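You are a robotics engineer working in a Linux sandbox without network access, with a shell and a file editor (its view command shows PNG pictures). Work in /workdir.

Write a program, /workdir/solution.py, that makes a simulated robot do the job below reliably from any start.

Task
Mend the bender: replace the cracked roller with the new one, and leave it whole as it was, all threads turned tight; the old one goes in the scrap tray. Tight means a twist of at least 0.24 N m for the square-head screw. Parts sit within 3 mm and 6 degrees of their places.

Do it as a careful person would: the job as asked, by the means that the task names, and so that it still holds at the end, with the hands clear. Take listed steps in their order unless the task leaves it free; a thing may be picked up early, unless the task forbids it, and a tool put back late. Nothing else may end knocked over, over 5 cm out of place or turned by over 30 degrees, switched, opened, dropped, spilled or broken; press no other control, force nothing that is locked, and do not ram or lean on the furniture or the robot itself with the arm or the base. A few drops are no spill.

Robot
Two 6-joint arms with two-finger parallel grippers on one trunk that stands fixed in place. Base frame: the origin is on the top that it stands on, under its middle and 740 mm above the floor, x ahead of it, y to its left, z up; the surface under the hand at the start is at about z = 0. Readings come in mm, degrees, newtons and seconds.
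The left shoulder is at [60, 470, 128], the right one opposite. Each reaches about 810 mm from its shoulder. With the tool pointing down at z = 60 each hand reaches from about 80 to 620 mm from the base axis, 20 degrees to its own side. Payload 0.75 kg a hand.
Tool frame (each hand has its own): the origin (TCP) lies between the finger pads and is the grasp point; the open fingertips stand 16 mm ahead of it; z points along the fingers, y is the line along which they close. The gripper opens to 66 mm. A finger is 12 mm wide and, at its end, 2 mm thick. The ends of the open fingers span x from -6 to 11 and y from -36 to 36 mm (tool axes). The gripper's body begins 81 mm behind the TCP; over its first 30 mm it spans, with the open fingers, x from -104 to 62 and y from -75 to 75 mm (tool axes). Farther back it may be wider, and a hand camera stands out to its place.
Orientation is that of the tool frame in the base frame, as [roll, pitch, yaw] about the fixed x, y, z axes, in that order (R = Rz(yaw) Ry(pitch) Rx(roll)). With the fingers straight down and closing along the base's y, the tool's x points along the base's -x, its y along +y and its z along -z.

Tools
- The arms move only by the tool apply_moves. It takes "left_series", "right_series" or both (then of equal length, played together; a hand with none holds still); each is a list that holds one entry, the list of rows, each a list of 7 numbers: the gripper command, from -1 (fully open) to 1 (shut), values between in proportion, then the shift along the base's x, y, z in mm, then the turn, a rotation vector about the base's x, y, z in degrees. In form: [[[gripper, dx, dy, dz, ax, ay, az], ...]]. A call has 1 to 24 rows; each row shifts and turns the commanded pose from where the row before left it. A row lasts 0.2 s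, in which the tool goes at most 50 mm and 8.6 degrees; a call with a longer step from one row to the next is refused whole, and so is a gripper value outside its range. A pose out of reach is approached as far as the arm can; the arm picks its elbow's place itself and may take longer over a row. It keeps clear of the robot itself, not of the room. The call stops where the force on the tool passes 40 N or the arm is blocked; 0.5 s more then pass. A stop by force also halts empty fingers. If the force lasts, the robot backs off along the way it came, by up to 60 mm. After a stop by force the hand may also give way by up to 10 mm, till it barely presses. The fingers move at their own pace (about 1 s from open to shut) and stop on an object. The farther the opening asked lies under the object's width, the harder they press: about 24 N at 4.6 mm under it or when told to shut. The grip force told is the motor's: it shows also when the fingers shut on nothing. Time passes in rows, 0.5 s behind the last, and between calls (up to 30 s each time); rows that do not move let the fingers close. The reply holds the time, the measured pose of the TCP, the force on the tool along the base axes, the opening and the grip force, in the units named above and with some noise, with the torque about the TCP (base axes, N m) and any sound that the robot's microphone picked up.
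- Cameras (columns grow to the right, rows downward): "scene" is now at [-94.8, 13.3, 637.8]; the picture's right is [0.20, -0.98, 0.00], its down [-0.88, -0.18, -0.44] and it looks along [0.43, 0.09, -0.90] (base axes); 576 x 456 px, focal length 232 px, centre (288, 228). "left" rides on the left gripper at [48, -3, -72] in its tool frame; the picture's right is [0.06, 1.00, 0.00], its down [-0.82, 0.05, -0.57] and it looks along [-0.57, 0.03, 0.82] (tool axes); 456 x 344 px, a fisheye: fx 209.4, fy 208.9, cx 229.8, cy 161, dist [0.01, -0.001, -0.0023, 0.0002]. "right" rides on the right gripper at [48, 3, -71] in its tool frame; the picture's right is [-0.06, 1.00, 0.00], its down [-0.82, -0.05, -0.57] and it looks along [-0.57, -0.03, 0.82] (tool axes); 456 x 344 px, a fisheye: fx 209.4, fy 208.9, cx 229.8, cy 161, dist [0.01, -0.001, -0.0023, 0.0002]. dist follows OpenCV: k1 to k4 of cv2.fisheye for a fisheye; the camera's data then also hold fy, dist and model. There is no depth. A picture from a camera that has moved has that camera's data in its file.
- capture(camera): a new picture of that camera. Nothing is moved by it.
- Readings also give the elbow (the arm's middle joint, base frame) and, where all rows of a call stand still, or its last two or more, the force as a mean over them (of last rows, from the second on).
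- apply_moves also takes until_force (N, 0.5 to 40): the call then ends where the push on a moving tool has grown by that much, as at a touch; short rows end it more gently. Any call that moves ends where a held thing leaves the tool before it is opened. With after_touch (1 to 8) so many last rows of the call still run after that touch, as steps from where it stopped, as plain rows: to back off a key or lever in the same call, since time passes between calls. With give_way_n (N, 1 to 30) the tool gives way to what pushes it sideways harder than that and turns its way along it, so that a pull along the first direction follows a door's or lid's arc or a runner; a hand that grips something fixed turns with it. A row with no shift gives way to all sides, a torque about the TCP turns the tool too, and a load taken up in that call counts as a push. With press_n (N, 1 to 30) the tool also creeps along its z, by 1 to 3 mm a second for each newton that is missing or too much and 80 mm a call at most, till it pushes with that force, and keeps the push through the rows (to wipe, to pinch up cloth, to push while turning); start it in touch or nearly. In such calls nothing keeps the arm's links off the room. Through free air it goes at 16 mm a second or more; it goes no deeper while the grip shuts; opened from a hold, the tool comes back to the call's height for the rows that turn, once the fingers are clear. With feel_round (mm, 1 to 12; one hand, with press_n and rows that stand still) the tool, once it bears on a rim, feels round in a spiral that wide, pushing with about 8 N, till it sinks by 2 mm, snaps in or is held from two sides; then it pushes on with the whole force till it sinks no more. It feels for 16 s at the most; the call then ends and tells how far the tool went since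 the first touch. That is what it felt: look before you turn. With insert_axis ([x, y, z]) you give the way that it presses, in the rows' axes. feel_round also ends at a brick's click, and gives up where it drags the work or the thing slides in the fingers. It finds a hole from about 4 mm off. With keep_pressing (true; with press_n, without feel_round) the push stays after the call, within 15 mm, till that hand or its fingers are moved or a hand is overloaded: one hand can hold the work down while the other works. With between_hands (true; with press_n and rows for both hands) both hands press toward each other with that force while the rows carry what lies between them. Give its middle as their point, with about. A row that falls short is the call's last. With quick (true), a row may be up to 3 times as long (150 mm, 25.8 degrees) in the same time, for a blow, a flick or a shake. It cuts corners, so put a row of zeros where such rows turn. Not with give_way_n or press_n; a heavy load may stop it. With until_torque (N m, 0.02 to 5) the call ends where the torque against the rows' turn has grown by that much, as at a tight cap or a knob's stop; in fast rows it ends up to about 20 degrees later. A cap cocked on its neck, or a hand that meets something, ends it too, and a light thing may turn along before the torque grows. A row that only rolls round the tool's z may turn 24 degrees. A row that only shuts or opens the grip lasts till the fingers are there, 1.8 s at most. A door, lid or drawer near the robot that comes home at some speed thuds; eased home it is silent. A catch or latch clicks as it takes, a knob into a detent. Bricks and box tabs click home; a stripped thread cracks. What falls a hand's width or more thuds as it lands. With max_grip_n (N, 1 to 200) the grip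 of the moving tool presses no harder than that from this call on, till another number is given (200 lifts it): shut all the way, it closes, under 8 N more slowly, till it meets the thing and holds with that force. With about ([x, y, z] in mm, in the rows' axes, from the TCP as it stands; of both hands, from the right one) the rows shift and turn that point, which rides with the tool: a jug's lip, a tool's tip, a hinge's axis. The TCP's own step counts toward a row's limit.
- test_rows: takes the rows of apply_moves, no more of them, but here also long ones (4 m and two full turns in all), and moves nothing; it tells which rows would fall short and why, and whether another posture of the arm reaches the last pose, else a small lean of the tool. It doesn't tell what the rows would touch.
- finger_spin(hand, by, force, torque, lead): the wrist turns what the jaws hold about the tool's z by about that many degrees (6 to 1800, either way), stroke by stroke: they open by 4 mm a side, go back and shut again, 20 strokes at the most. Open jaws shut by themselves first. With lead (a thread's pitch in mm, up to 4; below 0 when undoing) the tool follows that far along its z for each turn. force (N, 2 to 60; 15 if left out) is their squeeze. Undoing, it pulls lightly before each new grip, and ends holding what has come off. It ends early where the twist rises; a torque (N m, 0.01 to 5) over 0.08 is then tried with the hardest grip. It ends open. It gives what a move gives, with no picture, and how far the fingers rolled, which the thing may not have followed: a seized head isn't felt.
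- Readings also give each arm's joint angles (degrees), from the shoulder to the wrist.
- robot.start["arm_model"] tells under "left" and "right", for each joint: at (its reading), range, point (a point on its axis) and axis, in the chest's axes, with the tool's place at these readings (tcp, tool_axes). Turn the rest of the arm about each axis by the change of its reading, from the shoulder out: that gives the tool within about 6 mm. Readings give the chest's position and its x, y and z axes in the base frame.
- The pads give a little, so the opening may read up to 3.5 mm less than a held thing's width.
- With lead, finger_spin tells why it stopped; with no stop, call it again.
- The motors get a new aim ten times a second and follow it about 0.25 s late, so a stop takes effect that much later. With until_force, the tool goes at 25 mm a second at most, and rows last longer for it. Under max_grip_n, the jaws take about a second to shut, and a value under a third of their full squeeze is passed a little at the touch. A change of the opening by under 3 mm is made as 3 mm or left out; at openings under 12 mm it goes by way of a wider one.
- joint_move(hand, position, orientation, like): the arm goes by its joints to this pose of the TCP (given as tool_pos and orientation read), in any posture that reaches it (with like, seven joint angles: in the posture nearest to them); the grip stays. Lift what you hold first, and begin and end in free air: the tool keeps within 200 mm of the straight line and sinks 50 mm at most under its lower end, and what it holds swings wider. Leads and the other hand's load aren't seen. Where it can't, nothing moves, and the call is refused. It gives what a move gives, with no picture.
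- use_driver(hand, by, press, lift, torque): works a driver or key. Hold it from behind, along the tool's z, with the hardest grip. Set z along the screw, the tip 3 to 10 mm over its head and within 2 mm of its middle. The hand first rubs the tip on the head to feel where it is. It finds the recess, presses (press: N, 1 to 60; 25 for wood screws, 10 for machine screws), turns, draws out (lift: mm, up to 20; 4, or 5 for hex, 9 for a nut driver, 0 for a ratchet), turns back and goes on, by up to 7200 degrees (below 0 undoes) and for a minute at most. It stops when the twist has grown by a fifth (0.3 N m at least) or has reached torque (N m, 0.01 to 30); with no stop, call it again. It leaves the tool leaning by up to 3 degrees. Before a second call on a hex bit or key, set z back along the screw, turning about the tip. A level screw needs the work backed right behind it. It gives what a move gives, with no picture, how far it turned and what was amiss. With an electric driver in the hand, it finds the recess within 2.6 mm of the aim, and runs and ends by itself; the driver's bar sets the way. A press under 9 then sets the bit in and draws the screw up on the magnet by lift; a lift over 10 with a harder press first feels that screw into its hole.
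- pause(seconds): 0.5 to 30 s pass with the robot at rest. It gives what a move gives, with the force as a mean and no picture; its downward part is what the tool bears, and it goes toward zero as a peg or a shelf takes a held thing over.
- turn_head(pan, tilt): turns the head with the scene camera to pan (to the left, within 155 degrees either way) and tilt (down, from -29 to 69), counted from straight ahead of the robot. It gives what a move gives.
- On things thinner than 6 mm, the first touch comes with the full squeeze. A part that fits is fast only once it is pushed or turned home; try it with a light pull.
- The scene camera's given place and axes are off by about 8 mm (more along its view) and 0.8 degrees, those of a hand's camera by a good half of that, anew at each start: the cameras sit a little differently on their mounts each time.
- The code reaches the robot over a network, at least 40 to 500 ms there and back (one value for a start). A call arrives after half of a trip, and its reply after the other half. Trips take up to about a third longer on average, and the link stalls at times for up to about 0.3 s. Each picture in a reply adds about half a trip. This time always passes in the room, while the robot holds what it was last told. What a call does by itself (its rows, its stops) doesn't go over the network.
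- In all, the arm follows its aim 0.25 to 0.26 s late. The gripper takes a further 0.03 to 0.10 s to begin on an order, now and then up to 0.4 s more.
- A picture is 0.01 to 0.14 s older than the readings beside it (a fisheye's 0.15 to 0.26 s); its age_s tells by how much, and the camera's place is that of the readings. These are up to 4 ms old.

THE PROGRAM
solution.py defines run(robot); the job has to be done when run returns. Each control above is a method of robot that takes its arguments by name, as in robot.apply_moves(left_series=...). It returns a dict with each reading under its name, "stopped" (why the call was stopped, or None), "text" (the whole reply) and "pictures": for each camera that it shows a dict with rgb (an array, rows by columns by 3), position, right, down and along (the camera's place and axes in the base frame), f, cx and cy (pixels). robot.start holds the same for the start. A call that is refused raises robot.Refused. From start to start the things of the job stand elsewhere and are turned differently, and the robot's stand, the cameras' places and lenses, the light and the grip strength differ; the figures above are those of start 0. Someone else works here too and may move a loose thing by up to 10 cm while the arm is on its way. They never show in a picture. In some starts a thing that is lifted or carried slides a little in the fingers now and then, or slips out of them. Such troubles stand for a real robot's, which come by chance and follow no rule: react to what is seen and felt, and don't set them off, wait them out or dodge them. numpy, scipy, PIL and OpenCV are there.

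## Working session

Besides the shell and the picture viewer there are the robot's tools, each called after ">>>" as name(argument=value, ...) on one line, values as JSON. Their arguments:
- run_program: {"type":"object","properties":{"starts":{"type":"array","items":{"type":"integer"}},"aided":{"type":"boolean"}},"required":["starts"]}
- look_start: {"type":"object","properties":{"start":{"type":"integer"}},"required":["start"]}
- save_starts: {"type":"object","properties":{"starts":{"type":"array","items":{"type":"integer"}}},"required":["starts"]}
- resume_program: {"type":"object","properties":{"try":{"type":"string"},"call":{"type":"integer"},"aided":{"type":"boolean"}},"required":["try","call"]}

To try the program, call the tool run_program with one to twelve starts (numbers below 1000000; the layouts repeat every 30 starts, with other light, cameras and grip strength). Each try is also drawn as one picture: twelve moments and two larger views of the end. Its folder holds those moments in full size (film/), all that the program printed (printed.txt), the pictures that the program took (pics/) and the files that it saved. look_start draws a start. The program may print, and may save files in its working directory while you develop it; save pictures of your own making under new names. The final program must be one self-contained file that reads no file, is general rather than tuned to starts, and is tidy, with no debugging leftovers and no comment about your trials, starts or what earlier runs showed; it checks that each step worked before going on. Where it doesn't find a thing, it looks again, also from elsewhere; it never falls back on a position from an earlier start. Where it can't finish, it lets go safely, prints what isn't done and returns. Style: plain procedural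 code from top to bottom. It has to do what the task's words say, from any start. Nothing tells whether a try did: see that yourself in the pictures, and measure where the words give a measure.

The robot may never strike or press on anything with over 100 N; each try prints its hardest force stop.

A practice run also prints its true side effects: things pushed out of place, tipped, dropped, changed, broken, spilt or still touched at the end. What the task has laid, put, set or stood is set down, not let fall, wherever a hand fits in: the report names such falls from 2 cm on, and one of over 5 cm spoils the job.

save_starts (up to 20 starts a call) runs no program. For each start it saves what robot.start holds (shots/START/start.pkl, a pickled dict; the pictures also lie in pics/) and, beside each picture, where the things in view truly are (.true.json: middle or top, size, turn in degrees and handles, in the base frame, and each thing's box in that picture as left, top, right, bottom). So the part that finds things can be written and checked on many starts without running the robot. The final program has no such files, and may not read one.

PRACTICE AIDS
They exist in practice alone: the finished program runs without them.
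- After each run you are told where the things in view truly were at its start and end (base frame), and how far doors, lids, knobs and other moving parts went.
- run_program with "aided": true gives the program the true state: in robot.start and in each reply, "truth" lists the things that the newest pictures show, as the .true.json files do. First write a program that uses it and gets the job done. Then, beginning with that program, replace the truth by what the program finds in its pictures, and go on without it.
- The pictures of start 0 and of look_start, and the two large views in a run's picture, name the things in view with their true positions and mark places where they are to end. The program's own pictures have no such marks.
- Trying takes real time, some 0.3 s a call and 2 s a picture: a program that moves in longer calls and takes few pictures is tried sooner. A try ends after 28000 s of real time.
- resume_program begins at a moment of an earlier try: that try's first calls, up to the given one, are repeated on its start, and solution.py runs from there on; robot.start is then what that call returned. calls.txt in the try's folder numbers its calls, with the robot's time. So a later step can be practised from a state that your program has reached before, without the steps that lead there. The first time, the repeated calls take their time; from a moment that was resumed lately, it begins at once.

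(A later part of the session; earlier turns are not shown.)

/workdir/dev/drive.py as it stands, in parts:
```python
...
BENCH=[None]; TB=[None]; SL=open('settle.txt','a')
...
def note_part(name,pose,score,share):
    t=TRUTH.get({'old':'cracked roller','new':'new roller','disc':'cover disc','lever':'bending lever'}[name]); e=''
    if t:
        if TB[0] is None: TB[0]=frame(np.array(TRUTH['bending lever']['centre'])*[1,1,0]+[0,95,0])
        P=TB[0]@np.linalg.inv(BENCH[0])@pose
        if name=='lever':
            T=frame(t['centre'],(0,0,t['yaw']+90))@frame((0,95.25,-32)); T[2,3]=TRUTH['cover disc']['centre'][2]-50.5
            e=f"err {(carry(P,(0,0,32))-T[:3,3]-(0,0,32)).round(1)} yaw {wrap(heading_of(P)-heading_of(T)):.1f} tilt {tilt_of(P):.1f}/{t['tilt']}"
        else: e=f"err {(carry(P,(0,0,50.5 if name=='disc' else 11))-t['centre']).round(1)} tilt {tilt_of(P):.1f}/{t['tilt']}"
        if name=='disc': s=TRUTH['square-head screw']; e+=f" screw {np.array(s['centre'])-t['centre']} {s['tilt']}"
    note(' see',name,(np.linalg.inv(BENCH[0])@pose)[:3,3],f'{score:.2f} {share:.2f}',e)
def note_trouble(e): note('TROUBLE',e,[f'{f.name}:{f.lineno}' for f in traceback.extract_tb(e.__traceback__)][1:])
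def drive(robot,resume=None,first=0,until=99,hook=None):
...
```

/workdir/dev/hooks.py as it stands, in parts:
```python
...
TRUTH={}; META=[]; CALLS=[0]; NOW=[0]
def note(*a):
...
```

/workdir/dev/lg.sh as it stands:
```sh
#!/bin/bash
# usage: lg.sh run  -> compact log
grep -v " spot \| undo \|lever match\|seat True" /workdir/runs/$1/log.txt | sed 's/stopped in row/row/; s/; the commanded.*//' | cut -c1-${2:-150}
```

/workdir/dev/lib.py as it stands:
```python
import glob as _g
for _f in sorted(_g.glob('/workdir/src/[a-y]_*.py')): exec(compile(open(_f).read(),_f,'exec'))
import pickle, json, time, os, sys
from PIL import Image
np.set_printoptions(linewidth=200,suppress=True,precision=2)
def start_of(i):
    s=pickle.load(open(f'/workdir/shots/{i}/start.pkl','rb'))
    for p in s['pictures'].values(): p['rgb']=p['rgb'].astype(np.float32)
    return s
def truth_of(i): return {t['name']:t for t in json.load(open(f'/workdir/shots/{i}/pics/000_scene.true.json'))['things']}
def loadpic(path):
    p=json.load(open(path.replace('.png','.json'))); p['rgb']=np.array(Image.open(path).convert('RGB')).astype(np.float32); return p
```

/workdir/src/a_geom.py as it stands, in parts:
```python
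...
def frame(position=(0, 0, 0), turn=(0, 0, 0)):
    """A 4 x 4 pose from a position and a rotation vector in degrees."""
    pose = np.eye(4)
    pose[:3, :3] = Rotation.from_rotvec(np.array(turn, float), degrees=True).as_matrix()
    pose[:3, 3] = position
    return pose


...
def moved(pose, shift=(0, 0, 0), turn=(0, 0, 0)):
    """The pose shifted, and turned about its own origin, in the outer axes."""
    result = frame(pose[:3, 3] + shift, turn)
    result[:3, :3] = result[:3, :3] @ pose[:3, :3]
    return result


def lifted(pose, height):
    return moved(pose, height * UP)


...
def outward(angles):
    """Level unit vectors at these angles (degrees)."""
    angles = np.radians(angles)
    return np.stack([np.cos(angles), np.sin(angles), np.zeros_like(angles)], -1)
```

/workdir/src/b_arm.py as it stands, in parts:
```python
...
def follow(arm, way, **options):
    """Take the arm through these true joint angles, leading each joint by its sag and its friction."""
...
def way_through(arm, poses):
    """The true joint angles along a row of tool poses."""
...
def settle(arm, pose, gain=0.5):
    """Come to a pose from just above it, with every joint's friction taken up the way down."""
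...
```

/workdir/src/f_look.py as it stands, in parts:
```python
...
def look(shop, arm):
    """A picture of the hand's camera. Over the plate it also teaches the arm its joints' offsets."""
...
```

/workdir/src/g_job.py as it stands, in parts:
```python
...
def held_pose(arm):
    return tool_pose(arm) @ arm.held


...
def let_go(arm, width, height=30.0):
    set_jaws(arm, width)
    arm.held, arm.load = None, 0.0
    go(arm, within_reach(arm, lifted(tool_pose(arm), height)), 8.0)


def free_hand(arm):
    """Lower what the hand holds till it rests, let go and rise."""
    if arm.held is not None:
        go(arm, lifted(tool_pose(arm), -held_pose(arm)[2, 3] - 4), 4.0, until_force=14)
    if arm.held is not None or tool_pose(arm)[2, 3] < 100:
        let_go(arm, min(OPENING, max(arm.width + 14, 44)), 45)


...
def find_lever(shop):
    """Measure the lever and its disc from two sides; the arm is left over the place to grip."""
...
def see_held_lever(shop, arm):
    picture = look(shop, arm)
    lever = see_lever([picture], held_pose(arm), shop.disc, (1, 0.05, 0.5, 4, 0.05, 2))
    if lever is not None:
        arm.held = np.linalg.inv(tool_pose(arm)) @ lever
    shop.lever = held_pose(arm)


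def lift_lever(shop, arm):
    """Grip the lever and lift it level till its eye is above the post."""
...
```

```bash
cd /workdir && grep -A16 "SNAP 3" runs/025_start2/log.txt | cut -c1-170; echo; dev/lg.sh 025_start4 170 | sed -n '/SNAP 4/,/SNAP 6/p'
```

```text
#98 188s SNAP 3
#101 193s spot tray [316.7 391.9   0. ] 65.0
#102 193s spot key [ 199. -132.    0.] 90.0
#103 193s spot new [ 208. -270.    0.] 0.0
#107 200s look n 154 jump [-3.   3.6 -1.7]
#107 200s  see old [-0.3  0.  11.7] 0.83 0.84 err [-0.2  0.1 -0.3] tilt 0.4/0
#110 204s  see old [-0.2  0.1 12.4] 0.71 0.81 err [-0.4  0.2  0.4] tilt 1.0/0
#116 215s  see old [ 0.1  0.2 12.9] 0.40 0.82 err [-0.   0.2  0.9] tilt 0.8/0
#117 218s STOP apply_moves stopped in row 5 (left hand): the held thing left the tool; the commanded pose is now the measured one
#117 218s TROUBLE the left jaws stand at 0.0 mm instead of 49.8 mm ['scrap_old_roller:493', 'carry_roller:439', 'check_grip:17']
#123 227s spot tray [317.9 394.6   0. ] 65.0
#124 227s spot old [211. 147.   0.] 0.0
#125 227s spot tray [317.9 394.6   0. ] 65.0
#126 227s spot key [ 199. -132.    0.] 90.0
#127 227s spot old [211. 147.   0.] 0.0
#128 227s spot new [ 208. -270.    0.] 0.0
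#128 227s TROUBLE no hand gets at the old roller ['scrap_old_roller:485', 'go_over_roller:395', 'choose_grip:373']

#142 267s SNAP 4
#150 280s  see new [ 129.3 -128.3   -1.1] 0.59 0.71 err [-2.1 -1.3 -1.1] tilt 1.8/0
#154 286s  see new [ 129.8 -130.6    2.4] 0.46 0.62 err [-1.4 -3.4  2.4] tilt 1.9/0
#159 295s  see new [ 129.7 -130.6    2.5] 0.42 0.75 err [-1.5 -3.6  2.5] tilt 0.8/0
#165 308s look n 82 jump [-3.2  1.7  0. ]
#165 308s  see new [-3.8  0.6 58.5] 0.31 0.92 err [-0.2  1.   0.5] tilt 2.8/2
#168 312s  see new [-2.4 -0.8 52.7] 0.29 0.89 err [-0.4  0.2  1.7] tilt 0.0/1
#168 312s hover [-2.4 -0.8 -1.3] [0.  0.  0.3]
#171 317s  see new [-0.4 -2.5 53.2] 0.30 0.89 err [-0.4  0.6  1.2] tilt 0.4/1
#171 317s hover [-0.3 -2.5 -0.8] [-0.4 -0.2 -0.1]
#174 322s  see new [ 1.1 -1.1 55. ] 0.29 0.89 err [0.2 0.9 1. ] tilt 0.3/2
#174 322s hover [ 1.1 -1.1  1. ] [ 0.1  0.3 -0. ]
#177 326s  see new [-2.3 -0.1 51.6] 0.31 0.88 err [-0.3 -0.1  1.6] tilt 0.2/1
#177 326s hover [-2.2 -0.1 -2.4] [-0.1 -0.2  0.1]
#181 332s  see new [-0.9 -0.3 48.6] 0.31 0.91 err [-0.8 -0.1  0.6] tilt 0.7/2
#181 332s hover [-0.9 -0.3 -5.4] [-0.6  0.2  0.1]
#184 336s  see new [-0.5  0.2 39.2] 0.29 0.80 err [-0.5  0.3  1.2] tilt 0.6/2
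#184 336s mouth [-0.5  0.2 27.2] [right [310.2  43.4  59.9] z[-0.6  1.1] h166 F[ 5. 10. -2.] M0.01 w48.1]
#185 338s seat [-0.6  0.   2.3] [right [310.2  43.1  34.9] z[-0.9  1.6] h166 F[ 3.  5. 10.] M-0.05 w48.1]
#186 340s seat [-0.7  0.2  2.1] [right [310.1  43.1  34.7] z[-0.8  1.8] h166 F[ 1.  4. 15.] M-0.07 w48.1]
#191 346s  see new [-0.3 -0.2 13.1] 0.38 0.80 err [-0.3  0.   1.1] tilt 1.5/0
#191 346s SNAP 5
#196 354s look n 121 jump [3.1 0.3 0.4]
#196 354s  see lever [ 68.1 -15.3  -0.1] 0.00 0.92 err [1.  0.5 1.4] yaw -0.1 tilt 0.2/1
#200 362s  see lever [ 68.3 -16.2  -2.1] 0.00 0.90 err [ 1.3 -0.2 -0.6] yaw -0.3 tilt 0.6/1
#200 362s  see lever [ 68.4 -15.5  -0.4] 0.00 0.89 err [1.2 0.3 1.1] yaw -0.2 tilt 0.1/1
#200 362s  see disc [ 68.1 -15.9  -0.4] 0.59 0.61 err [ 0.2 -0.8  1.1] tilt 0.1/1 screw [0. 0. 4.] 1
#210 377s  see lever [ 66.6 -18.1  17.3] 0.00 0.63 err [1.8 0.3 0.8] yaw 0.1 tilt 1.5/2
#213 381s  see lever [ 67.  -17.6  19.6] 0.00 0.60 err [ 2.2 -0.2  1.1] yaw -0.9 tilt 1.5/1
#216 384s  see lever [ 66.6 -16.5  22.3] 0.00 0.66 err [1.7 0.6 0.8] yaw 0.2 tilt 0.9/1
#219 388s  see lever [-0.9 -3.6 17.7] 0.00 0.72 err [0.2 0.3 2.2] yaw -0.3 tilt 0.3/1
#222 392s  see lever [-2.1 -1.5 18.3] 0.00 0.63 err [0.  0.4 1.8] yaw -0.1 tilt 0.3/1
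#222 392s hover [-2.1 -1.6 -1.7] [-0.3  0.2 -0.1]
#226 398s  see lever [ 0.5 -1.4 17. ] 0.00 0.67 err [0.6 0.6 2.4] yaw -0.3 tilt 0.6/1
#226 398s hover [ 0.5 -1.4 -3. ] [-0.5  0.2 -0.3]
#229 402s  see lever [-0.9  0.2 17.4] 0.00 0.66 err [ 0.9 -0.1  1.9] yaw -0.4 tilt 0.3/1
#229 402s hover [-0.9  0.2 -2.6] [0.1 0.2 0.6]
#232 406s  see lever [-0.1  3.9 13.2] 0.00 0.74 err [1.1 0.1 2.6] yaw -0.4 tilt 4.7/4
#232 406s mouth [-0.2  3.9 13.2] [right [307.9 -16.   55.2] z[-0.6 -0.4] h-89 F[ 1. -0. -1.] M0.00 w21.8]
#236 412s  see lever [-1.7  5.7 21.8] 0.00 0.67 err [-0.   0.9  2.2] yaw 0.1 tilt 1.2/0
#236 412s hover [-1.8  3.2  1.8] [ 1.1 -0.4  0.1]
#239 416s  see lever [-1.4  1.7 17.8] 0.00 0.62 err [-0.4  0.5  2.3] yaw 0.2 tilt 0.1/1
#239 416s hover [-1.4 -0.9 -2.2] [-0.1  0.   0.2]
#242 421s  see lever [ 1.6  3.9 20.3] 0.00 0.60 err [-0.6  1.4  1.8] yaw 0.2 tilt 0.5/1
#242 421s hover [1.5 1.4 0.3] [ 0.4 -0.3  0.2]
#245 425s  see lever [-0.5  3.6 19.8] 0.00 0.67 err [-0.4  1.1  2.3] yaw 0.1 tilt 0.5/1
#245 425s hover [-0.5  1.1 -0.2] [0.4 0.2 0.1]
#249 430s  see lever [-0.2  1.5 19.4] 0.00 0.65 err [-0.   1.2  1.9] yaw 0.2 tilt 0.3/2
#249 430s hover [-0.2 -1.  -0.6] [0.2 0.3 0.2]
#252 435s  see lever [-0.9  1.3 20.8] 0.00 0.65 err [1.1 1.1 2.3] yaw -0.1 tilt 0.1/2
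#252 435s hover [-0.9 -1.2  0.8] [-0.  -0.1 -0.1]
#255 438s  see lever [-0.   6.5 14.1] 0.00 0.68 err [0.8 1.2 1.5] yaw -0.1 tilt 5.6/3
#255 438s mouth [-0.2  6.5 14.1] [right [307.3 -13.   57.1] z[ 0.1 -7. ] h-89 F[ 0. -1. -1.] M-0.01 w21.8]
#259 445s  see lever [ 0.3 -1.6 17.3] 0.00 0.62 err [0.2 0.8 1.8] yaw -0.1 tilt 0.6/2
#259 445s hover [ 0.3  0.9 -2.7] [ 0.6 -0.2 -0.1]
#262 448s  see lever [ 0.2  2.6 12. ] 0.00 0.70 err [1.1 1.9 1.4] yaw -0.2 tilt 4.4/2
#262 448s mouth [ 0.1  2.6 12. ] [right [307.7 -15.3  56.1] z[ -0.  -12.7] h-89 F[ 0.  1. -2.] M-0.07 w21.8]
#263 451s TROUBLE the right hand does not reach [350. -20.  73.] ['put_lever_back:350', 'put_lever_aside:316', 'put:27', 'go:149', 'way_through:143']
#264 453s STOP apply_moves row 7 (right hand): the force on the tool changed by as much as was asked
#272 466s  see lever [ 2.3 -3.3  0.1] 0.00 0.93 err [  2.3  -0.6 -11.4] yaw -1.4 tilt 0.1/6
#277 475s  see lever [ 0.8 -0.6  7.9] 0.00 0.85 err [ 0.7 -0.4 -3.7] yaw -0.5 tilt 4.5/6
#277 475s  see disc [1.5 2.  8. ] 0.59 0.85 err [ 1.4  3.1 -3.6] tilt 4.5/6 screw [0. 0. 4.] 6
#286 488s  see lever [ 1.7 -1.  29.7] 0.00 0.61 err [0.4 0.3 0.2] yaw -0.1 tilt 2.7/1
#289 492s  see lever [ 1.3 -2.4 24.8] 0.00 0.63 err [0.4 0.5 0.3] yaw 0.1 tilt 0.3/2
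#292 496s  see lever [ 0.3 -1.6 19.2] 0.00 0.62 err [0.2 0.2 0.7] yaw 0.0 tilt 0.1/2
#292 496s hover [ 0.3 -1.6 -0.8] [-0.1 -0.1  0. ]
#295 500s  see lever [-0.8  0.1 18.8] 0.00 0.57 err [ 0.5 -0.2  0.3] yaw 0.1 tilt 0.6/2
#295 500s hover [-0.8  0.  -1.2] [0.  0.6 0.1]
#298 504s  see lever [ 0.2  3.4 11. ] 0.00 0.68 err [0.2 0.5 0.4] yaw 0.0 tilt 4.8/3
#298 504s mouth [ 0.1  3.4 11. ] [right [308.3 -13.9  58.5] z[-0.2 -2.5] h-89 F[ 1.  1. -0.] M0.01 w21.8]
#302 510s  see lever [ 1.6  3.7 20.1] 0.00 0.55 err [-1.2  0.5  0.6] yaw 0.6 tilt 0.2/1
#302 510s hover [1.6 1.3 0.1] [ 0.  -0.2 -0.4]
#305 514s  see lever [ 0.1  2.5 18.2] 0.00 0.55 err [0.  0.5 0.7] yaw 0.0 tilt 0.6/2
#305 514s hover [ 0.1 -0.  -1.8] [-0.5 -0.2  0. ]
#308 518s  see lever [ 0.4  7.4 13.3] 0.00 0.68 err [0.5 0.3 0.7] yaw -0.1 tilt 5.0/4
#308 518s mouth [ 0.2  7.4 13.3] [right [308.3  -9.1  60.4] z[-0.3 -7. ] h-89 F[ 1.  2. -1.] M0.03 w21.8]
#312 524s  see lever [-0.5 -1.5 21.2] 0.00 0.69 err [-1.6  0.8 -0.3] yaw 0.9 tilt 1.2/1
#312 524s hover [-0.5  1.   1.2] [ 1.  -0.7 -0.1]
#315 528s  see lever [-1.9 -4.1 17.5] 0.00 0.68 err [-1.4 -0.1  0. ] yaw 0.8 tilt 0.5/2
#315 528s hover [-1.9 -1.6 -2.5] [-0.4  0.3 -0.2]
#318 533s  see lever [ 1.3 -1.4 20.5] 0.00 0.60 err [-1.3  0.3  0. ] yaw 0.7 tilt 0.2/2
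#318 533s hover [1.3 1.1 0.5] [ 0.1  0.1 -0.3]
#321 537s  see lever [-0.1 -1.7 20.9] 0.00 0.70 err [-1.4 -0.2  0.4] yaw 0.5 tilt 0.6/2
#321 537s hover [-0.1  0.8  0.9] [ 0.3 -0.5  0.5]
#324 541s  see lever [-1.   1.2 10.8] 0.00 0.65 err [-0.5  0.5  0.3] yaw 0.8 tilt 4.3/3
#324 541s mouth [-1.   1.2 10.8] [right [306.9 -13.7  58.7] z[ -0.2 -12.3] h-89 F[ 2.  5. -2.] M-0.03 w21.8]
#325 543s TROUBLE the right hand does not reach [342. -17.  76.] ['put_lever_back:350', 'put_lever_aside:316', 'put:27', 'go:149', 'way_through:143']
#326 546s STOP apply_moves row 7 (right hand): the force on the tool changed by as much as was asked
#334 558s  see lever [ 0.6 -4.8  0.1] 0.00 0.97 err [  2.6  -0.1 -11.4] yaw -1.3 tilt 0.1/6
#339 568s  see lever [-1.2 -1.8  9.1] 0.00 0.85 err [ 0.8  0.1 -2.6] yaw -0.4 tilt 5.1/6
#339 568s  see disc [-0.7  0.6  9.2] 0.59 0.96 err [ 1.2  2.1 -2.5] tilt 5.1/6 screw [ 0. -2.  4.] 6
#348 582s  see lever [-4.3 -2.9 28.5] 0.00 0.62 err [-0.4  0.6 -0. ] yaw 0.2 tilt 2.2/1
#351 585s  see lever [-1.4 -3.3 22.9] 0.00 0.55 err [-0.2  0.8  0.4] yaw -0.2 tilt 0.6/2
#354 589s  see lever [-1.5 -1.5 18.4] 0.00 0.61 err [-0.1  1.2  0.9] yaw -0.1 tilt 0.7/1
#354 589s hover [-1.5 -1.6 -1.6] [ 0.   0.7 -0.1]
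#357 593s  see lever [-0.3 -0.  19.7] 0.00 0.64 err [-0.2  0.8  0.2] yaw -0.1 tilt 0.2/1
#357 593s hover [-0.3 -0.1 -0.3] [-0.2  0.  -0.1]
#360 597s  see lever [-0.8  0.4  2.7] 0.00 0.60 err [-1.4  1.4  0.2] yaw 0.8 tilt 0.4/1
#360 597s mouth [-0.8  0.4  2.7] [right [307.5 -16.6  53.6] z[-0.7 -2.6] h-89 F[ 0.  0. -4.] M0.05 w21.8]
#361 599s seat [-1.2  1.  -1.6] [right [307.6 -16.3  48.8] z[-0.7 -2.2] h-89 F[1. 5. 9.] M-0.02 w21.8]
#368 611s  see lever [-0.4  0.6 -0.1] 0.00 0.94 err [ 0.6  0.4 -0.6] yaw -0.1 tilt 0.1/0
#373 620s  see lever [-0.5  1.1  1. ] 0.00 0.84 err [0.5 0.3 0.5] yaw 0.1 tilt 1.1/0
#373 620s  see lever [-0.4  0.6 -0. ] 0.00 0.84 err [ 0.6  0.4 -0.5] yaw -0.1 tilt 0.0/0
#373 620s  see disc [-0.2  1.7 -0. ] 0.55 0.73 err [ 0.8  0.8 -0.5] tilt 0.0/0 screw [ 1. -1.  9.] 0
#373 620s SNAP 6
```

```bash
cd /workdir && cat > solution.py <<'E'
exec(open('/workdir/dev/drive.py').read())
def eye(p): return (np.linalg.inv(BENCH[0])@p@frame((0,0,34)))[:3,3]-(0,0,34)
def hook(shop):
    for off in [(0,0),(2,0),(-2,0),(0,2),(0,-2),(2.5,2.5),(-2.5,-2.5),(0,3.5),(-3.5,0)]:
      try:
        arm=find_lever(shop)
        if not lift_lever(shop,arm): continue
        put(arm,lifted(shop.bench,25),10.)
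        see_held_lever(shop,arm)
        target=moved(shop.bench,(*off,0)); hover=lifted(target,20)
        for _ in range(5):
            settle(arm,hover@np.linalg.inv(arm.held)); see_held_lever(shop,arm)
            if np.linalg.norm(eye(held_pose(arm))[:2]-off)<0.8: break
        note('EXP',off,'hover',eye(held_pose(arm)))
        base=lifted(target,-1)@np.linalg.inv(arm.held)
        go(arm,base,4.); see_held_lever(shop,arm)
        note('EXP  down',eye(held_pose(arm)),arm)
        for r in (2,3.5):
            if eye(held_pose(arm))[2]<6: break
            way=[moved(base,r*outward(float(a))) for a in range(0,451,30)]+[base]
            follow(arm,way_through(arm,way)); see_held_lever(shop,arm)
            note('EXP  stir',r,eye(held_pose(arm)),arm)
        shop.lever=held_pose(arm)
        let_go(arm,48); look(shop,arm)
        note('EXP  truth',TRUTH['bending lever'],TRUTH['cover disc'],TRUTH['square-head screw'])
      except Trouble as e: note_trouble(e); [free_hand(a) for a in shop.arms]
def run(robot): drive(robot,resume='025_start4',first=5,until=5,hook=hook)
E
```

```text
(no output)
```

>>> resume_program(try="025_start4", call=191, aided=true)

```text
start 4: the program ran to its end; ended at 980 s after 416 calls; force stops 0; side effects: none; picture: runs/026_start4/film.png
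truly, at the start (base frame, mm): new roller middle [436.0, -82.0, 11.0], turned 44.0 degrees; bending lever middle [305.0, -50.0, 32.0], turned -90.0 degrees; cover disc middle [305.0, 45.0, 51.0], turned -90.0 degrees; square-head screw middle [305.0, 45.0, 55.0], turned -90.0 degrees; cracked roller middle [305.0, 45.0, 23.0], turned -90.0 degrees; bender scrap top [271.0, 241.0, 4.0], turned -106.0 degrees; box key middle [311.0, -249.0, 63.0], turned -85.0 degrees; scrap tray middle [271.0, 241.0, 18.0], turned -106.0 degrees; key stand middle [311.0, -249.0, 14.0], turned -85.0 degrees; leaflet middle [625.0, -45.0, 133.0], turned -98.0 degrees
truly, at the end (base frame, mm): new roller middle [305.0, 45.0, 23.0], turned -120.0 degrees; bending lever middle [304.0, -51.0, 32.0], turned -90.0 degrees; cover disc middle [305.0, 45.0, 51.0], turned -91.0 degrees; square-head screw middle [305.0, 45.0, 60.0], turned 15.0 degrees; cracked roller middle [279.0, 248.0, 15.0], turned -105.0 degrees; bender scrap top [271.0, 241.0, 4.0], turned -106.0 degrees; box key middle [311.0, -249.0, 63.0], turned -85.0 degrees; scrap tray middle [271.0, 241.0, 18.0], turned -106.0 degrees; key stand middle [311.0, -249.0, 14.0], turned -85.0 degrees
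```

```bash
cd /workdir && grep -B1 "EXP\|TROUBLE" runs/026_start4/log.txt | grep -v "^--" | cut -c1-190
```

```text
#231 404s  see lever [-0.2 -0.3 17.2] 0.00 0.71 err [1.6 0.7 1.7] yaw -0.8 tilt 0.4/1
#231 404s EXP (0, 0) hover [-0.  -0.1 17.2]
#234 408s  see lever [0.5 0.9 1.6] 0.00 0.61 err [0.5 0.5 1.1] yaw -0.2 tilt 0.3/0
#234 408s EXP  down [0.5 0.8 1.6] [right [308.3 -15.9  50.4] z[-0.3 -0.2] h-89 F[1. 1. 2.] M-0.06 w21.8]
#238 414s EXP  truth [305.0, -50.0, 32.0] yaw -90.0 tilt 0 [305.0, 46.0, 51.0] yaw -90.0 tilt 0 [305.0, 45.0, 60.0] yaw 7.0 tilt 0
#286 485s  see lever [-1.   0.1 16.8] 0.00 0.66 err [-0.1 -0.1  1.3] yaw 0.0 tilt 0.2/2
#286 485s EXP (2, 0) hover [-1.1  0.1 16.8]
#289 488s  see lever [-0.2  4.2 13. ] 0.00 0.67 err [0.7 0.1 1.4] yaw -0.5 tilt 5.1/5
#289 488s EXP  down [ 0.   1.2 12.9] [right [309.  -17.2  57.4] z[-0.5  5.6] h-88 F[-2. -2. 12.] M0.04 w21.8]
#292 495s  see lever [-0.2  4.5 12.8] 0.00 0.71 err [-0.5 -0.7  1.1] yaw 0.1 tilt 5.3/5
#292 495s EXP  stir 2 [-0.2  1.4 12.6] [right [309.5 -17.   57.4] z[-0.3  5.5] h-88 F[-0.  3.  6.] M0.08 w21.8]
#295 501s  see lever [0.3 2.2 5.6] 0.00 0.66 err [-0.1  0.6  1.1] yaw 0.3 tilt 2.3/2
#295 501s EXP  stir 3.5 [0.3 0.8 5.6] [right [310.1 -17.5  53.9] z[-0.1  5.1] h-88 F[ 3.  6. -1.] M0.08 w21.8]
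#300 508s EXP  truth [307.0, -50.0, 32.0] yaw -89.0 tilt 0 [305.0, 45.0, 51.0] yaw -90.0 tilt 0 [305.0, 45.0, 60.0] yaw 9.0 tilt 0
#332 557s  see lever [-1.3 -0.1 19.7] 0.00 0.67 err [-0.4  0.7  1.2] yaw -0.2 tilt 0.2/0
#332 557s EXP (-2, 0) hover [-1.4 -0.  19.7]
#336 562s  see lever [-0.6  1.1  4.2] 0.00 0.63 err [-0.5  0.1  1.6] yaw -0.1 tilt 1.4/2
#336 562s EXP  down [-0.5  0.3  4.1] [right [307.9 -15.2  56. ] z[-0.6  1.5] h-89 F[0. 0. 2.] M-0.11 w21.8]
#341 569s EXP  truth [305.0, -50.0, 32.0] yaw -90.0 tilt 0 [304.0, 45.0, 51.0] yaw -91.0 tilt 0 [305.0, 45.0, 60.0] yaw 8.0 tilt 0
#369 612s  see lever [ 0.5  1.8 18.6] 0.00 0.62 err [0.6 0.9 2.1] yaw -0.2 tilt 0.6/0
#369 612s EXP (0, 2) hover [ 0.6  2.1 18.6]
#372 616s  see lever [ 0.1  5.2 13.3] 0.00 0.76 err [-0.  -0.1  1.6] yaw -0.2 tilt 5.4/6
#372 616s EXP  down [-0.1  2.  13.1] [right [308.1 -14.7  55.7] z[0.3 1. ] h-89 F[ 1. -1. 15.] M-0.07 w21.8]
#375 622s  see lever [ 0.2  5.  12.8] 0.00 0.68 err [-0.9  0.7  1.2] yaw 0.2 tilt 5.4/5
#375 622s EXP  stir 2 [ 0.   1.8 12.7] [right [308.6 -14.9  55.4] z[0.3 1.2] h-88 F[2. 2. 0.] M-0.02 w21.8]
#378 628s  see lever [ 0.2  4.8 12.1] 0.00 0.66 err [0.7 0.6 1.5] yaw -0.3 tilt 5.4/5
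#378 628s EXP  stir 3.5 [-0.   1.6 12. ] [right [308.8 -15.1  54.9] z[0.5 1.1] h-88 F[3. 3. 3.] M0.03 w21.8]
#383 635s EXP  truth [306.0, -50.0, 32.0] yaw -89.0 tilt 0 [305.0, 45.0, 51.0] yaw -90.0 tilt 0 [305.0, 45.0, 60.0] yaw 9.0 tilt 0
#424 696s  see lever [ 1.  -1.9 20.5] 0.00 0.72 err [0.1 0.8 2. ] yaw -0.2 tilt 0.3/1
#424 696s EXP (0, -2) hover [ 1.1 -2.  20.5]
#427 700s  see lever [-0.2 -0.1  4.6] 0.00 0.58 err [-0.2  0.6  2.1] yaw 0.5 tilt 0.2/1
#427 700s EXP  down [-0.2 -0.2  4.6] [right [308.6 -17.3  49.7] z[-0.4  3.2] h-88 F[3. 3. 3.] M-0.01 w21.8]
#431 706s EXP  truth [305.0, -51.0, 32.0] yaw -90.0 tilt 0 [305.0, 45.0, 51.0] yaw -90.0 tilt 0 [305.0, 45.0, 60.0] yaw 10.0 tilt 0
#441 724s  see disc [ 0.6  1.5 -0.4] 0.54 0.75 err [ 0.6  1.6 -0.9] tilt 0.1/0 screw [0. 0. 9.] 0
#449 737s TROUBLE the right hand was stopped: it fell short ['lift_lever:305', 'check_grip:18', 'check_way:11']
#495 807s  see lever [-3.1 -4.5 15.9] 0.00 0.69 err [ 0.1 -0.3  1.4] yaw -0.0 tilt 0.9/1
#495 807s EXP (-2.5, -2.5) hover [-2.9 -4.1 15.9]
#498 811s  see lever [-0.5 -0.1  5. ] 0.00 0.69 err [-0.3 -0.4  1.5] yaw 0.5 tilt 0.3/2
#498 811s EXP  down [-0.7 -0.2  5. ] [right [307.  -19.8  52.5] z[-0.   1.2] h-89 F[3. 3. 4.] M-0.15 w21.8]
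#502 816s EXP  truth [304.0, -50.0, 32.0] yaw -91.0 tilt 0 [305.0, 45.0, 51.0] yaw -89.0 tilt 0 [305.0, 45.0, 60.0] yaw 12.0 tilt 0
#539 872s  see lever [-1.9  1.4 17.6] 0.00 0.61 err [0.3 0.2 1.1] yaw -0.0 tilt 0.3/1
#539 872s EXP (0, 3.5) hover [-1.7  1.5 17.6]
#542 876s  see lever [-1.1  5.4 13.6] 0.00 0.72 err [-0.1  0.1  1. ] yaw -0.2 tilt 5.4/6
#542 876s EXP  down [-1.1  2.2 13.5] [right [307.1 -14.4  58.1] z[0.  0.9] h-89 F[-3. -8. 12.] M-0.05 w21.8]
#545 882s  see lever [ 0.   5.6 13.5] 0.00 0.70 err [0.8 0.2 0.9] yaw -0.5 tilt 5.6/6
#545 882s EXP  stir 2 [ 0.1  2.3 13.4] [right [309.  -14.4  58.1] z[-0.   1.4] h-88 F[2. 4. 7.] M0.14 w21.8]
#548 888s  see lever [ 0.4  5.7 13.2] 0.00 0.76 err [-0.3  0.4  1.5] yaw -0.2 tilt 5.6/6
#548 888s EXP  stir 3.5 [ 0.1  2.5 13. ] [right [309.1 -14.2  57.8] z[0.6 1.2] h-88 F[3. 4. 3.] M0.15 w21.8]
#553 895s EXP  truth [307.0, -50.0, 32.0] yaw -89.0 tilt 0 [305.0, 45.0, 51.0] yaw -90.0 tilt 0 [305.0, 45.0, 60.0] yaw 15.0 tilt 0
#590 949s  see lever [-4.3  0.  16.2] 0.00 0.72 err [-0.1 -0.1  1.7] yaw 0.2 tilt 0.5/1
#590 949s EXP (-3.5, 0) hover [-4.1  0.2 16.2]
#593 953s  see lever [-3.9  4.4 14.8] 0.00 0.72 err [ 0.  -0.2  2.1] yaw 0.1 tilt 6.1/6
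#593 953s EXP  down [-4.   0.9 14.6] [right [304.5 -17.3  56.1] z[-0.3  3.4] h-89 F[-0. -1. 16.] M-0.04 w21.8]
#596 960s  see lever [-2.7  5.2 14.6] 0.00 0.66 err [0.1 0.4 1.9] yaw -0.1 tilt 6.3/6
#596 960s EXP  stir 2 [-3.   1.5 14.4] [right [305.2 -16.7  56.1] z[-0.   3.6] h-89 F[2. 6. 6.] M-0.02 w21.8]
#599 966s  see lever [ 0.3 -0.   2. ] 0.00 0.53 err [1.2 0.4 1.5] yaw -0.6 tilt 0.5/0
#599 966s EXP  stir 3.5 [ 0.2 -0.3  2. ] [right [307.8 -18.2  49.6] z[-0.3  3.7] h-89 F[ 7. 12. -6.] M-0.15 w21.8]
#605 974s EXP  truth [304.0, -51.0, 32.0] yaw -90.0 tilt 0 [305.0, 45.0, 51.0] yaw -91.0 tilt 0 [305.0, 45.0, 60.0] yaw 15.0 tilt 0
```

```bash
cd /workdir && sed -n '/#427/,/#470/p' runs/026_start4/log.txt | cut -c1-190; sed -n 440,456p runs/026_start4/calls.txt; grep -n "" runs/026_start4/settle.txt | sed -n 1,70p | cut -c1-170
```

```text
#427 700s  see lever [-0.2 -0.1  4.6] 0.00 0.58 err [-0.2  0.6  2.1] yaw 0.5 tilt 0.2/1
#427 700s EXP  down [-0.2 -0.2  4.6] [right [308.6 -17.3  49.7] z[-0.4  3.2] h-88 F[3. 3. 3.] M-0.01 w21.8]
#431 706s EXP  truth [305.0, -51.0, 32.0] yaw -90.0 tilt 0 [305.0, 45.0, 51.0] yaw -90.0 tilt 0 [305.0, 45.0, 60.0] yaw 10.0 tilt 0
#436 715s lever match 1.2556421228357264
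#436 715s  see lever [-0.1  0.1 -0.2] 0.00 0.97 err [-0.1  0.9 -0.7] yaw 0.2 tilt 0.1/0
#441 724s  see lever [ 0.1  0.2 -0.3] 0.00 0.86 err [ 0.1  0.6 -0.8] yaw 0.3 tilt 0.6/0
#441 724s  see lever [ 0.2  0.  -0.4] 0.00 0.86 err [ 0.2  0.8 -0.9] yaw 0.1 tilt 0.1/0
#441 724s  see disc [ 0.6  1.5 -0.4] 0.54 0.75 err [ 0.6  1.6 -0.9] tilt 0.1/0 screw [0. 0. 9.] 0
#449 737s TROUBLE the right hand was stopped: it fell short ['lift_lever:305', 'check_grip:18', 'check_way:11']
#458 752s lever match 1.2517545957823057
#458 752s  see lever [-0.4 -0.3 -0.1] 0.00 0.92 err [ 1.   0.5 -0.6] yaw -0.4 tilt 0.1/0
#463 762s  see lever [-0.2  0.2  0.5] 0.00 0.84 err [1.1 0.2 0. ] yaw -0.3 tilt 1.3/0
#463 762s  see lever [-0.2 -0.3 -0.2] 0.00 0.81 err [ 1.2  0.4 -0.7] yaw -0.5 tilt 0.0/0
#463 762s  see disc [ 0.6  1.  -0.2] 0.56 0.69 err [ 0.6  1.  -0.7] tilt 0.0/0 screw [0. 0. 9.] 0
#474 779s  see lever [-2.  -2.8 20. ] 0.00 0.67 err [-0.1  0.5  1.4] yaw 0.1 tilt 0.9/1
#477 782s  see lever [-1.7 -4.1 22.8] 0.00 0.64 err [-0.8  0.3  1.3] yaw 0.6 tilt 1.1/1
#480 785s  see lever [-1.  -1.5 25.1] 0.00 0.67 err [0.2 0.3 1.6] yaw 0.0 tilt 0.4/0
#483 790s  see lever [-3.7 -3.7 17.8] 0.00 0.58 err [0.2 0.4 1.3] yaw -0.1 tilt 0.7/0
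#486 794s  see lever [-3.9 -4.5 21. ] 0.00 0.60 err [0.2 0.7 1.4] yaw -0.2 tilt 0.7/0
#489 798s  see lever [-1.6 -4.5 20.6] 0.00 0.67 err [-0.5 -0.5  2.1] yaw 0.0 tilt 0.5/1
#492 802s  see lever [-0.8 -1.8 17.4] 0.00 0.58 err [ 0.2 -0.2  1.9] yaw 0.1 tilt 0.2/1
#495 807s  see lever [-3.1 -4.5 15.9] 0.00 0.69 err [ 0.1 -0.3  1.4] yaw -0.0 tilt 0.9/1
#495 807s EXP (-2.5, -2.5) hover [-2.9 -4.1 15.9]
#498 811s  see lever [-0.5 -0.1  5. ] 0.00 0.69 err [-0.3 -0.4  1.5] yaw 0.5 tilt 0.3/2
#498 811s EXP  down [-0.7 -0.2  5. ] [right [307.  -19.8  52.5] z[-0.   1.2] h-89 F[3. 3. 4.] M-0.15 w21.8]
#502 816s EXP  truth [304.0, -50.0, 32.0] yaw -91.0 tilt 0 [305.0, 45.0, 51.0] yaw -89.0 tilt 0 [305.0, 45.0, 60.0] yaw 12.0 tilt 0
#507 825s lever match 1.2410364924250423
#507 825s  see lever [-0.3  0.4 -0.2] 0.00 0.95 err [-1.   0.2 -0.7] yaw 0.3 tilt 0.1/0
#511 832s  see lever [-0.3  0.8  0.4] 0.00 0.89 err [-0.9  0.  -0.1] yaw 0.4 tilt 0.9/0
#511 832s  see lever [-0.2  0.4 -0.2] 0.00 0.84 err [-0.8  0.2 -0.7] yaw 0.3 tilt 0.0/0
#511 832s  see disc [ 0.2  1.3 -0.2] 0.54 0.69 err [ 0.2  1.4 -0.7] tilt 0.0/0 screw [0. 0. 9.] 0
#520 846s  see lever [-2.6 -3.1 20.4] 0.00 0.63 err [-0.8  1.2  0.9] yaw 0.6 tilt 0.8/1
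#523 849s  see lever [-2.9 -3.1 22.2] 0.00 0.64 err [0.4 1.  1.7] yaw -0.1 tilt 0.9/1
#526 853s  see lever [-3.7  2.4 19.6] 0.00 0.65 err [0.4 0.3 1.1] yaw 0.0 tilt 0.3/0
#529 858s  see lever [-0.1  2.1 18.1] 0.00 0.63 err [0.1 1.1 1.6] yaw -0.0 tilt 0.5/0
#532 862s  see lever [-0.1  1.  17.3] 0.00 0.67 err [0.2 1.  1.8] yaw 0.0 tilt 0.7/0
#536 867s  see lever [-1.4  3.3 19.9] 0.00 0.60 err [0.5 0.4 1.4] yaw -0.0 tilt 0.7/0
#539 872s  see lever [-1.9  1.4 17.6] 0.00 0.61 err [0.3 0.2 1.1] yaw -0.0 tilt 0.3/1
#539 872s EXP (0, 3.5) hover [-1.7  1.5 17.6]
#542 876s  see lever [-1.1  5.4 13.6] 0.00 0.72 err [-0.1  0.1  1. ] yaw -0.2 tilt 5.4/6
#542 876s EXP  down [-1.1  2.2 13.5] [right [307.1 -14.4  58.1] z[0.  0.9] h-89 F[-3. -8. 12.] M-0.05 w21.8]
#545 882s  see lever [ 0.   5.6 13.5] 0.00 0.70 err [0.8 0.2 0.9] yaw -0.5 tilt 5.6/6
#545 882s EXP  stir 2 [ 0.1  2.3 13.4] [right [309.  -14.4  58.1] z[-0.   1.4] h-88 F[2. 4. 7.] M0.14 w21.8]
#548 888s  see lever [ 0.4  5.7 13.2] 0.00 0.76 err [-0.3  0.4  1.5] yaw -0.2 tilt 5.6/6
#548 888s EXP  stir 3.5 [ 0.1  2.5 13. ] [right [309.1 -14.2  57.8] z[0.6 1.2] h-88 F[3. 4. 3.] M0.15 w21.8]
#553 895s EXP  truth [307.0, -50.0, 32.0] yaw -89.0 tilt 0 [305.0, 45.0, 51.0] yaw -90.0 tilt 0 [305.0, 45.0, 60.0] yaw 15.0 tilt 0
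#559 905s lever match 1.2510426289326435
#559 905s  see lever [ 0.1  0.9 -0.2] 0.00 0.95 err [-0.2  0.7 -0.7] yaw -0.1 tilt 0.1/0
#564 914s  see lever [-0.2  1.5  1.4] 0.00 0.89 err [-0.5  0.7  0.9] yaw 0.1 tilt 1.0/0
#564 914s  see lever [ 0.1  0.9 -0. ] 0.00 0.86 err [-0.3  0.7 -0.5] yaw -0.1 tilt 0.0/0
#564 914s  see disc [ 0.5  1.5 -0. ] 0.55 0.79 err [ 0.5  1.5 -0.5] tilt 0.0/0 screw [0. 0. 9.] 0
#574 929s  see lever [-0.6 -2.6 16.4] 0.00 0.59 err [-0.3  0.7  1.8] yaw -0.1 tilt 2.7/3
#577 932s  see lever [-0.8 -1.6 21.1] 0.00 0.59 err [ 0.1 -0.1  1.6] yaw 0.1 tilt 1.4/1
#580 935s  see lever [-0.4 -2.1 18.2] 0.00 0.65 err [-0.1  0.6  1.6] yaw -0.1 tilt 1.7/1
#583 939s  see lever [-2.4 -0.3 19.5] 0.00 0.66 err [-0.2  0.7  2. ] yaw -0.1 tilt 0.6/1
#587 945s  see lever [-4.2  0.4 19. ] 0.00 0.74 err [-1.2  0.2  1.5] yaw 0.4 tilt 0.1/1
#590 949s  see lever [-4.3  0.  16.2] 0.00 0.72 err [-0.1 -0.1  1.7] yaw 0.2 tilt 0.5/1
#590 949s EXP (-3.5, 0) hover [-4.1  0.2 16.2]
#593 953s  see lever [-3.9  4.4 14.8] 0.00 0.72 err [ 0.  -0.2  2.1] yaw 0.1 tilt 6.1/6
#593 953s EXP  down [-4.   0.9 14.6] [right [304.5 -17.3  56.1] z[-0.3  3.4] h-89 F[-0. -1. 16.] M-0.04 w21.8]
#596 960s  see lever [-2.7  5.2 14.6] 0.00 0.66 err [0.1 0.4 1.9] yaw -0.1 tilt 6.3/6
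#596 960s EXP  stir 2 [-3.   1.5 14.4] [right [305.2 -16.7  56.1] z[-0.   3.6] h-89 F[2. 6. 6.] M-0.02 w21.8]
#599 966s  see lever [ 0.3 -0.   2. ] 0.00 0.53 err [1.2 0.4 1.5] yaw -0.6 tilt 0.5/0
#599 966s EXP  stir 3.5 [ 0.2 -0.3  2. ] [right [307.8 -18.2  49.6] z[-0.3  3.7] h-89 F[ 7. 12. -6.] M-0.15 w21.8]
#605 974s EXP  truth [304.0, -51.0, 32.0] yaw -90.0 tilt 0 [305.0, 45.0, 51.0] yaw -91.0 tilt 0 [305.0, 45.0, 60.0] yaw 15.0 tilt 0
#607 980s END
440 724.3 s pause
441 724.7 s capture
442 726.4 s apply_moves
443 728.7 s apply_moves
444 730.4 s apply_moves
445 732.1 s apply_moves
446 733.5 s pause
447 733.8 s capture
448 736.2 s apply_moves
449 737.3 s joint_move
450 738.9 s apply_moves
451 740.6 s apply_moves
452 742.7 s apply_moves
453 744.4 s apply_moves
454 745.8 s apply_moves
455 749.3 s apply_moves
456 750.7 s pause
1:#203 right e [ 0.06  0.23 -0.68 -0.04  0.43 -0.04] sense [ 1  1  1  1 -1  1] sag [ 0.05 -0.28  0.46 -0.03 -0.31  0.02] xyz [0.4 1.2 1.3] h -118 z 73 0.0
2:#223 right e [ 0.07  0.31  0.01 -0.02  0.18 -0.08] sense [ 1  1  1  1 -1  1] sag [ 0.08 -0.12  0.47 -0.04 -0.22 -0.02] xyz [-1.  -0.6 -2.8] h -89 z 69 5.4
3:#226 right e [ 0.03  0.37 -0.81  0.01  0.53  0.27] sense [ 1  1  1  1 -1  1] sag [ 0.1   0.06  0.06 -0.03  0.05  0.12] xyz [0.4 1.5 0.8] h -89 z 69 5.4
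4:#229 right e [-0.07  0.45 -0.36  0.1   0.26 -0.17] sense [ 1  1  1  1 -1  1] sag [ 0.06  0.29 -0.12  0.02  0.18  0.03] xyz [ 0.4  0.1 -2.2] h -89 z 69 5.4
5:#250 right e [ 0.12  0.15 -0.79 -0.09  0.44  0.05] sense [ 1  1  1  1 -1  1] sag [ 0.12  0.36 -0.51 -0.02  0.4   0.06] xyz [0.3 2.  2.7] h -89 z 73 0.0
6:#251 right e [-0.03  0.09 -0.18  0.08  0.    0.1 ] sense [ 1  1  1  1 -1  1] sag [ 0.1   0.41 -0.6   0.02  0.4   0.11] xyz [0.4 0.6 0.1] h -89 z 73 0.0
7:#271 right e [ 0.09 -0.38  0.65 -0.05 -0.51  0.07] sense [ 1  1  1  1 -1 -1] sag [ 0.15  0.21 -0.28 -0.01  0.14  0.14] xyz [-1.1 -0.5  0.1] h -89 z 70 5.4
8:#274 right e [ 0.12  0.18  0.13 -0.13 -0.15  0.31] sense [ 1  1  1  1 -1 -1] sag [ 0.21  0.31 -0.21 -0.07  0.07  0.3 ] xyz [-0.7  0.  -2.3] h -89 z 69 5.4
9:#277 right e [ 0.11  0.18 -0.05  0.11  0.02  0.03] sense [ 1  1  1  1 -1 -1] sag [ 0.26  0.39 -0.24 -0.01  0.08  0.31] xyz [-1.2  0.6 -1.3] h -89 z 69 5.4
10:#280 right e [-0.31 -0.12  0.26  0.1  -0.1  -0.17] sense [ 1  1  1  1 -1 -1] sag [ 0.11  0.34 -0.11  0.04  0.03  0.23] xyz [ 1.8 -1.9 -0.3] h -89 z 69 5.4
11:#283 right e [ 0.23 -0.19  0.61 -0.24 -0.59  0.4 ] sense [ 1  1  1  1 -1 -1] sag [ 0.22  0.24  0.2  -0.09 -0.26  0.42] xyz [-1.4 -0.1 -1.4] h -89 z 69 5.4
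12:#311 right e [-0.1   0.19 -0.9  -0.06  0.88 -0.27] sense [ 1  1  1  1 -1  1] sag [ 0.17  0.34 -0.26 -0.11  0.18  0.29] xyz [1.4 0.2 2.9] h -88 z 73 0.0
13:#326 right e [ 0.06 -0.14  0.14  0.24 -0.17  0.06] sense [ 1  1  1  1 -1  1] sag [ 0.2   0.26 -0.19  0.    0.1   0.32] xyz [-1.1  0.7  0.6] h -89 z 73 5.4
14:#330 right e [-0.07  0.08 -0.28 -0.05  0.18  0.11] sense [ 1  1  1  1 -1  1] sag [ 0.16  0.31 -0.33 -0.02  0.19  0.38] xyz [0.9 0.2 0.7] h -89 z 73 5.4
15:#353 right e [-0.19  0.09 -0.44  0.07  0.32 -0.31] sense [ 1  1  1  1 -1  1] sag [ 0.07  0.35 -0.54  0.02  0.35  0.22] xyz [1.6 0.  1.4] h -89 z 73 0.0
16:#367 right e [ 0.01  0.    0.16 -0.18 -0.39 -0.02] sense [ 1  1  1  1 -1  1] sag [ 0.08  0.35 -0.46 -0.07  0.15  0.21] xyz [ 0.8  0.3 -0.8] h -89 z 69 5.4
17:#395 right e [ 0.1   0.   -0.1  -0.25 -0.03 -0.05] sense [ 1  1  1  1 -1  1] sag [ 0.13  0.35 -0.51 -0.19  0.14  0.19] xyz [0.2 0.5 0.5] h -88 z 73 0.0
18:#410 right e [ 0.23 -0.13  0.33  0.02 -0.24  0.12] sense [ 1  1  1  1 -1  1] sag [ 0.24  0.29 -0.35 -0.18  0.02  0.25] xyz [-2.1  0.5 -0.6] h -88 z 66 5.4
19:#413 right e [ 0.01  0.13 -0.07  0.14  0.26 -0.08] sense [ 1  1  1  1 -1  1] sag [ 0.25  0.35 -0.38 -0.11  0.15  0.21] xyz [-0.9 -0.3 -0.8] h -88 z 66 5.4
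20:#416 right e [ 0.14 -0.07  0.15 -0.1  -0.18  0.4 ] sense [ 1  1  1  1 -1  1] sag [ 0.31  0.32 -0.3  -0.16  0.06  0.41] xyz [-0.8  0.4 -0.2] h -88 z 66 5.4
21:#419 right e [-0.07  0.31 -0.38  0.2   0.01 -0.01] sense [ 1  1  1  1 -1  1] sag [ 0.28  0.48 -0.5  -0.06  0.06  0.41] xyz [ 0.7  1.3 -0.8] h -88 z 66 5.4
22:#422 right e [-0.12  0.05 -0.24  0.13  0.14 -0.  ] sense [ 1  1  1  1 -1  1] sag [ 0.22  0.5  -0.62  0.01  0.13  0.4 ] xyz [0.9 0.2 0.8] h -88 z 66 5.4
23:#443 right e [ 0.08  0.14 -0.24  0.1  -0.09 -0.25] sense [ 1  1  1  1 -1  1] sag [ 0.26  0.57 -0.74  0.06  0.09  0.28] xyz [-0.3  1.6 -0. ] h -89 z 73 0.0
24:#465 right e [ 0.01 -0.75  1.05 -0.29 -0.19  0.03] sense [ 1  1  1  1 -1  1] sag [ 0.26  0.2  -0.21 -0.08 -0.01  0.3 ] xyz [-0.9 -3.5  1.3] h -90 z 73 0.0
25:#466 right e [-0.15 -0.39  0.7   0.   -0.5  -0.18] sense [ 1  1  1  1 -1  1] sag [ 0.19  0.    0.14 -0.08 -0.25  0.2 ] xyz [ 0.6 -1.7 -0.1] h -90 z 73 0.0
26:#481 right e [ 0.06 -0.03  0.29 -0.1  -0.09  0.18] sense [ 1  1  1  1 -1  1] sag [ 0.22 -0.01  0.29 -0.13 -0.3   0.3 ] xyz [-0.7 -0.8 -1.2] h -89 z 70 5.4
27:#484 right e [-0.02 -0.54  0.6   0.05 -0.07  0.05] sense [ 1  1  1  1 -1  1] sag [ 0.21 -0.28  0.59 -0.11 -0.33  0.32] xyz [-1.  -1.8  1.7] h -89 z 69 5.4
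28:#487 right e [-0.19 -0.24  0.15  0.02 -0.01 -0.29] sense [ 1  1  1  1 -1  1] sag [ 0.11 -0.4   0.67 -0.1  -0.34  0.18] xyz [ 1.2 -1.2  1.3] h -89 z 68 5.4
29:#490 right e [-0.14  0.51 -0.51 -0.11  0.16 -0.02] sense [ 1  1  1  1 -1  1] sag [ 0.04 -0.15  0.41 -0.15 -0.26  0.17] xyz [ 2.1  0.4 -1.9] h -88 z 68 5.4
30:#493 right e [-0.07  0.37 -0.02  0.07  0.1  -0.24] sense [ 1  1  1  1 -1  1] sag [ 0.01  0.04  0.4  -0.11 -0.21  0.04] xyz [ 0.  -0.8 -3.2] h -89 z 68 5.4
31:#513 right e [-0.05 -0.27  0.47  0.04 -0.56 -0.02] sense [ 1  1  1  1 -1  1] sag [-0.02 -0.1   0.63 -0.09 -0.49  0.04] xyz [ 0.3 -0.1  0.1] h -90 z 73 0.0
32:#524 right e [ 0.16 -0.61  0.93  0.16 -0.4   0.23] sense [ 1  1  1  1 -1  1] sag [ 0.07 -0.4   0.8  -0.01 -0.69  0.15] xyz [-2.9 -1.1  0.8] h -89 z 71 5.4
33:#527 right e [-0.08  0.15 -0.1   0.03  0.27 -0.01] sense [ 1  1  1  1 -1  1] sag [ 0.03 -0.33  0.75  0.   -0.56  0.15] xyz [ 0.2 -0.9 -0.9] h -89 z 71 5.4
34:#530 right e [-0.11  0.1   0.15 -0.05  0.14 -0.07] sense [ 1  1  1  1 -1  1] sag [-0.03 -0.28  0.8  -0.02 -0.49  0.12] xyz [ 0.4 -1.7 -1.7] h -89 z 71 5.4
35:#533 right e [ 0.08  0.06 -0.36 -0.01  0.48 -0.06] sense [ 1  1  1  1 -1  1] sag [ 0.01 -0.25  0.62 -0.03 -0.25  0.08] xyz [-0.6  0.3  1.3] h -89 z 71 5.4
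36:#537 right e [ 0.04 -0.32  0.9   0.07 -0.43  0.1 ] sense [ 1  1  1  1 -1  1] sag [ 0.04 -0.41  0.8   0.01 -0.46  0.13] xyz [-1.7 -1.8 -1.7] h -88 z 70 5.4
37:#566 right e [ 0.04  0.1   0.14 -0.15 -0.16 -0.11] sense [ 1  1  1  1 -1  1] sag [ 0.05 -0.36  0.8  -0.07 -0.54  0.08] xyz [ 0.1 -0.2 -1.6] h -88 z 73 0.0
38:#581 right e [-0.1   0.22 -0.46 -0.08  0.37  0.26] sense [ 1  1  1  1 -1 -1] sag [ 0.01 -0.25  0.57 -0.11 -0.35  0.21] xyz [1.3 0.1 0.3] h -89 z 67 5.4
39:#584 right e [-0.09  0.12 -0.39  0.18  0.29 -0.3 ] sense [ 1  1  1  1 -1 -1] sag [-0.04 -0.19  0.38 -0.02 -0.21  0.06] xyz [0.5 0.5 0.9] h -89 z 67 5.4
40:#588 right e [ 0.05  0.36 -0.1   0.07 -0.08 -0.25] sense [ 1  1  1  1 -1 -1] sag [-0.01 -0.01  0.33  0.02 -0.25 -0.07] xyz [-0.4  0.7 -2.7] h -89 z 67 5.4
```

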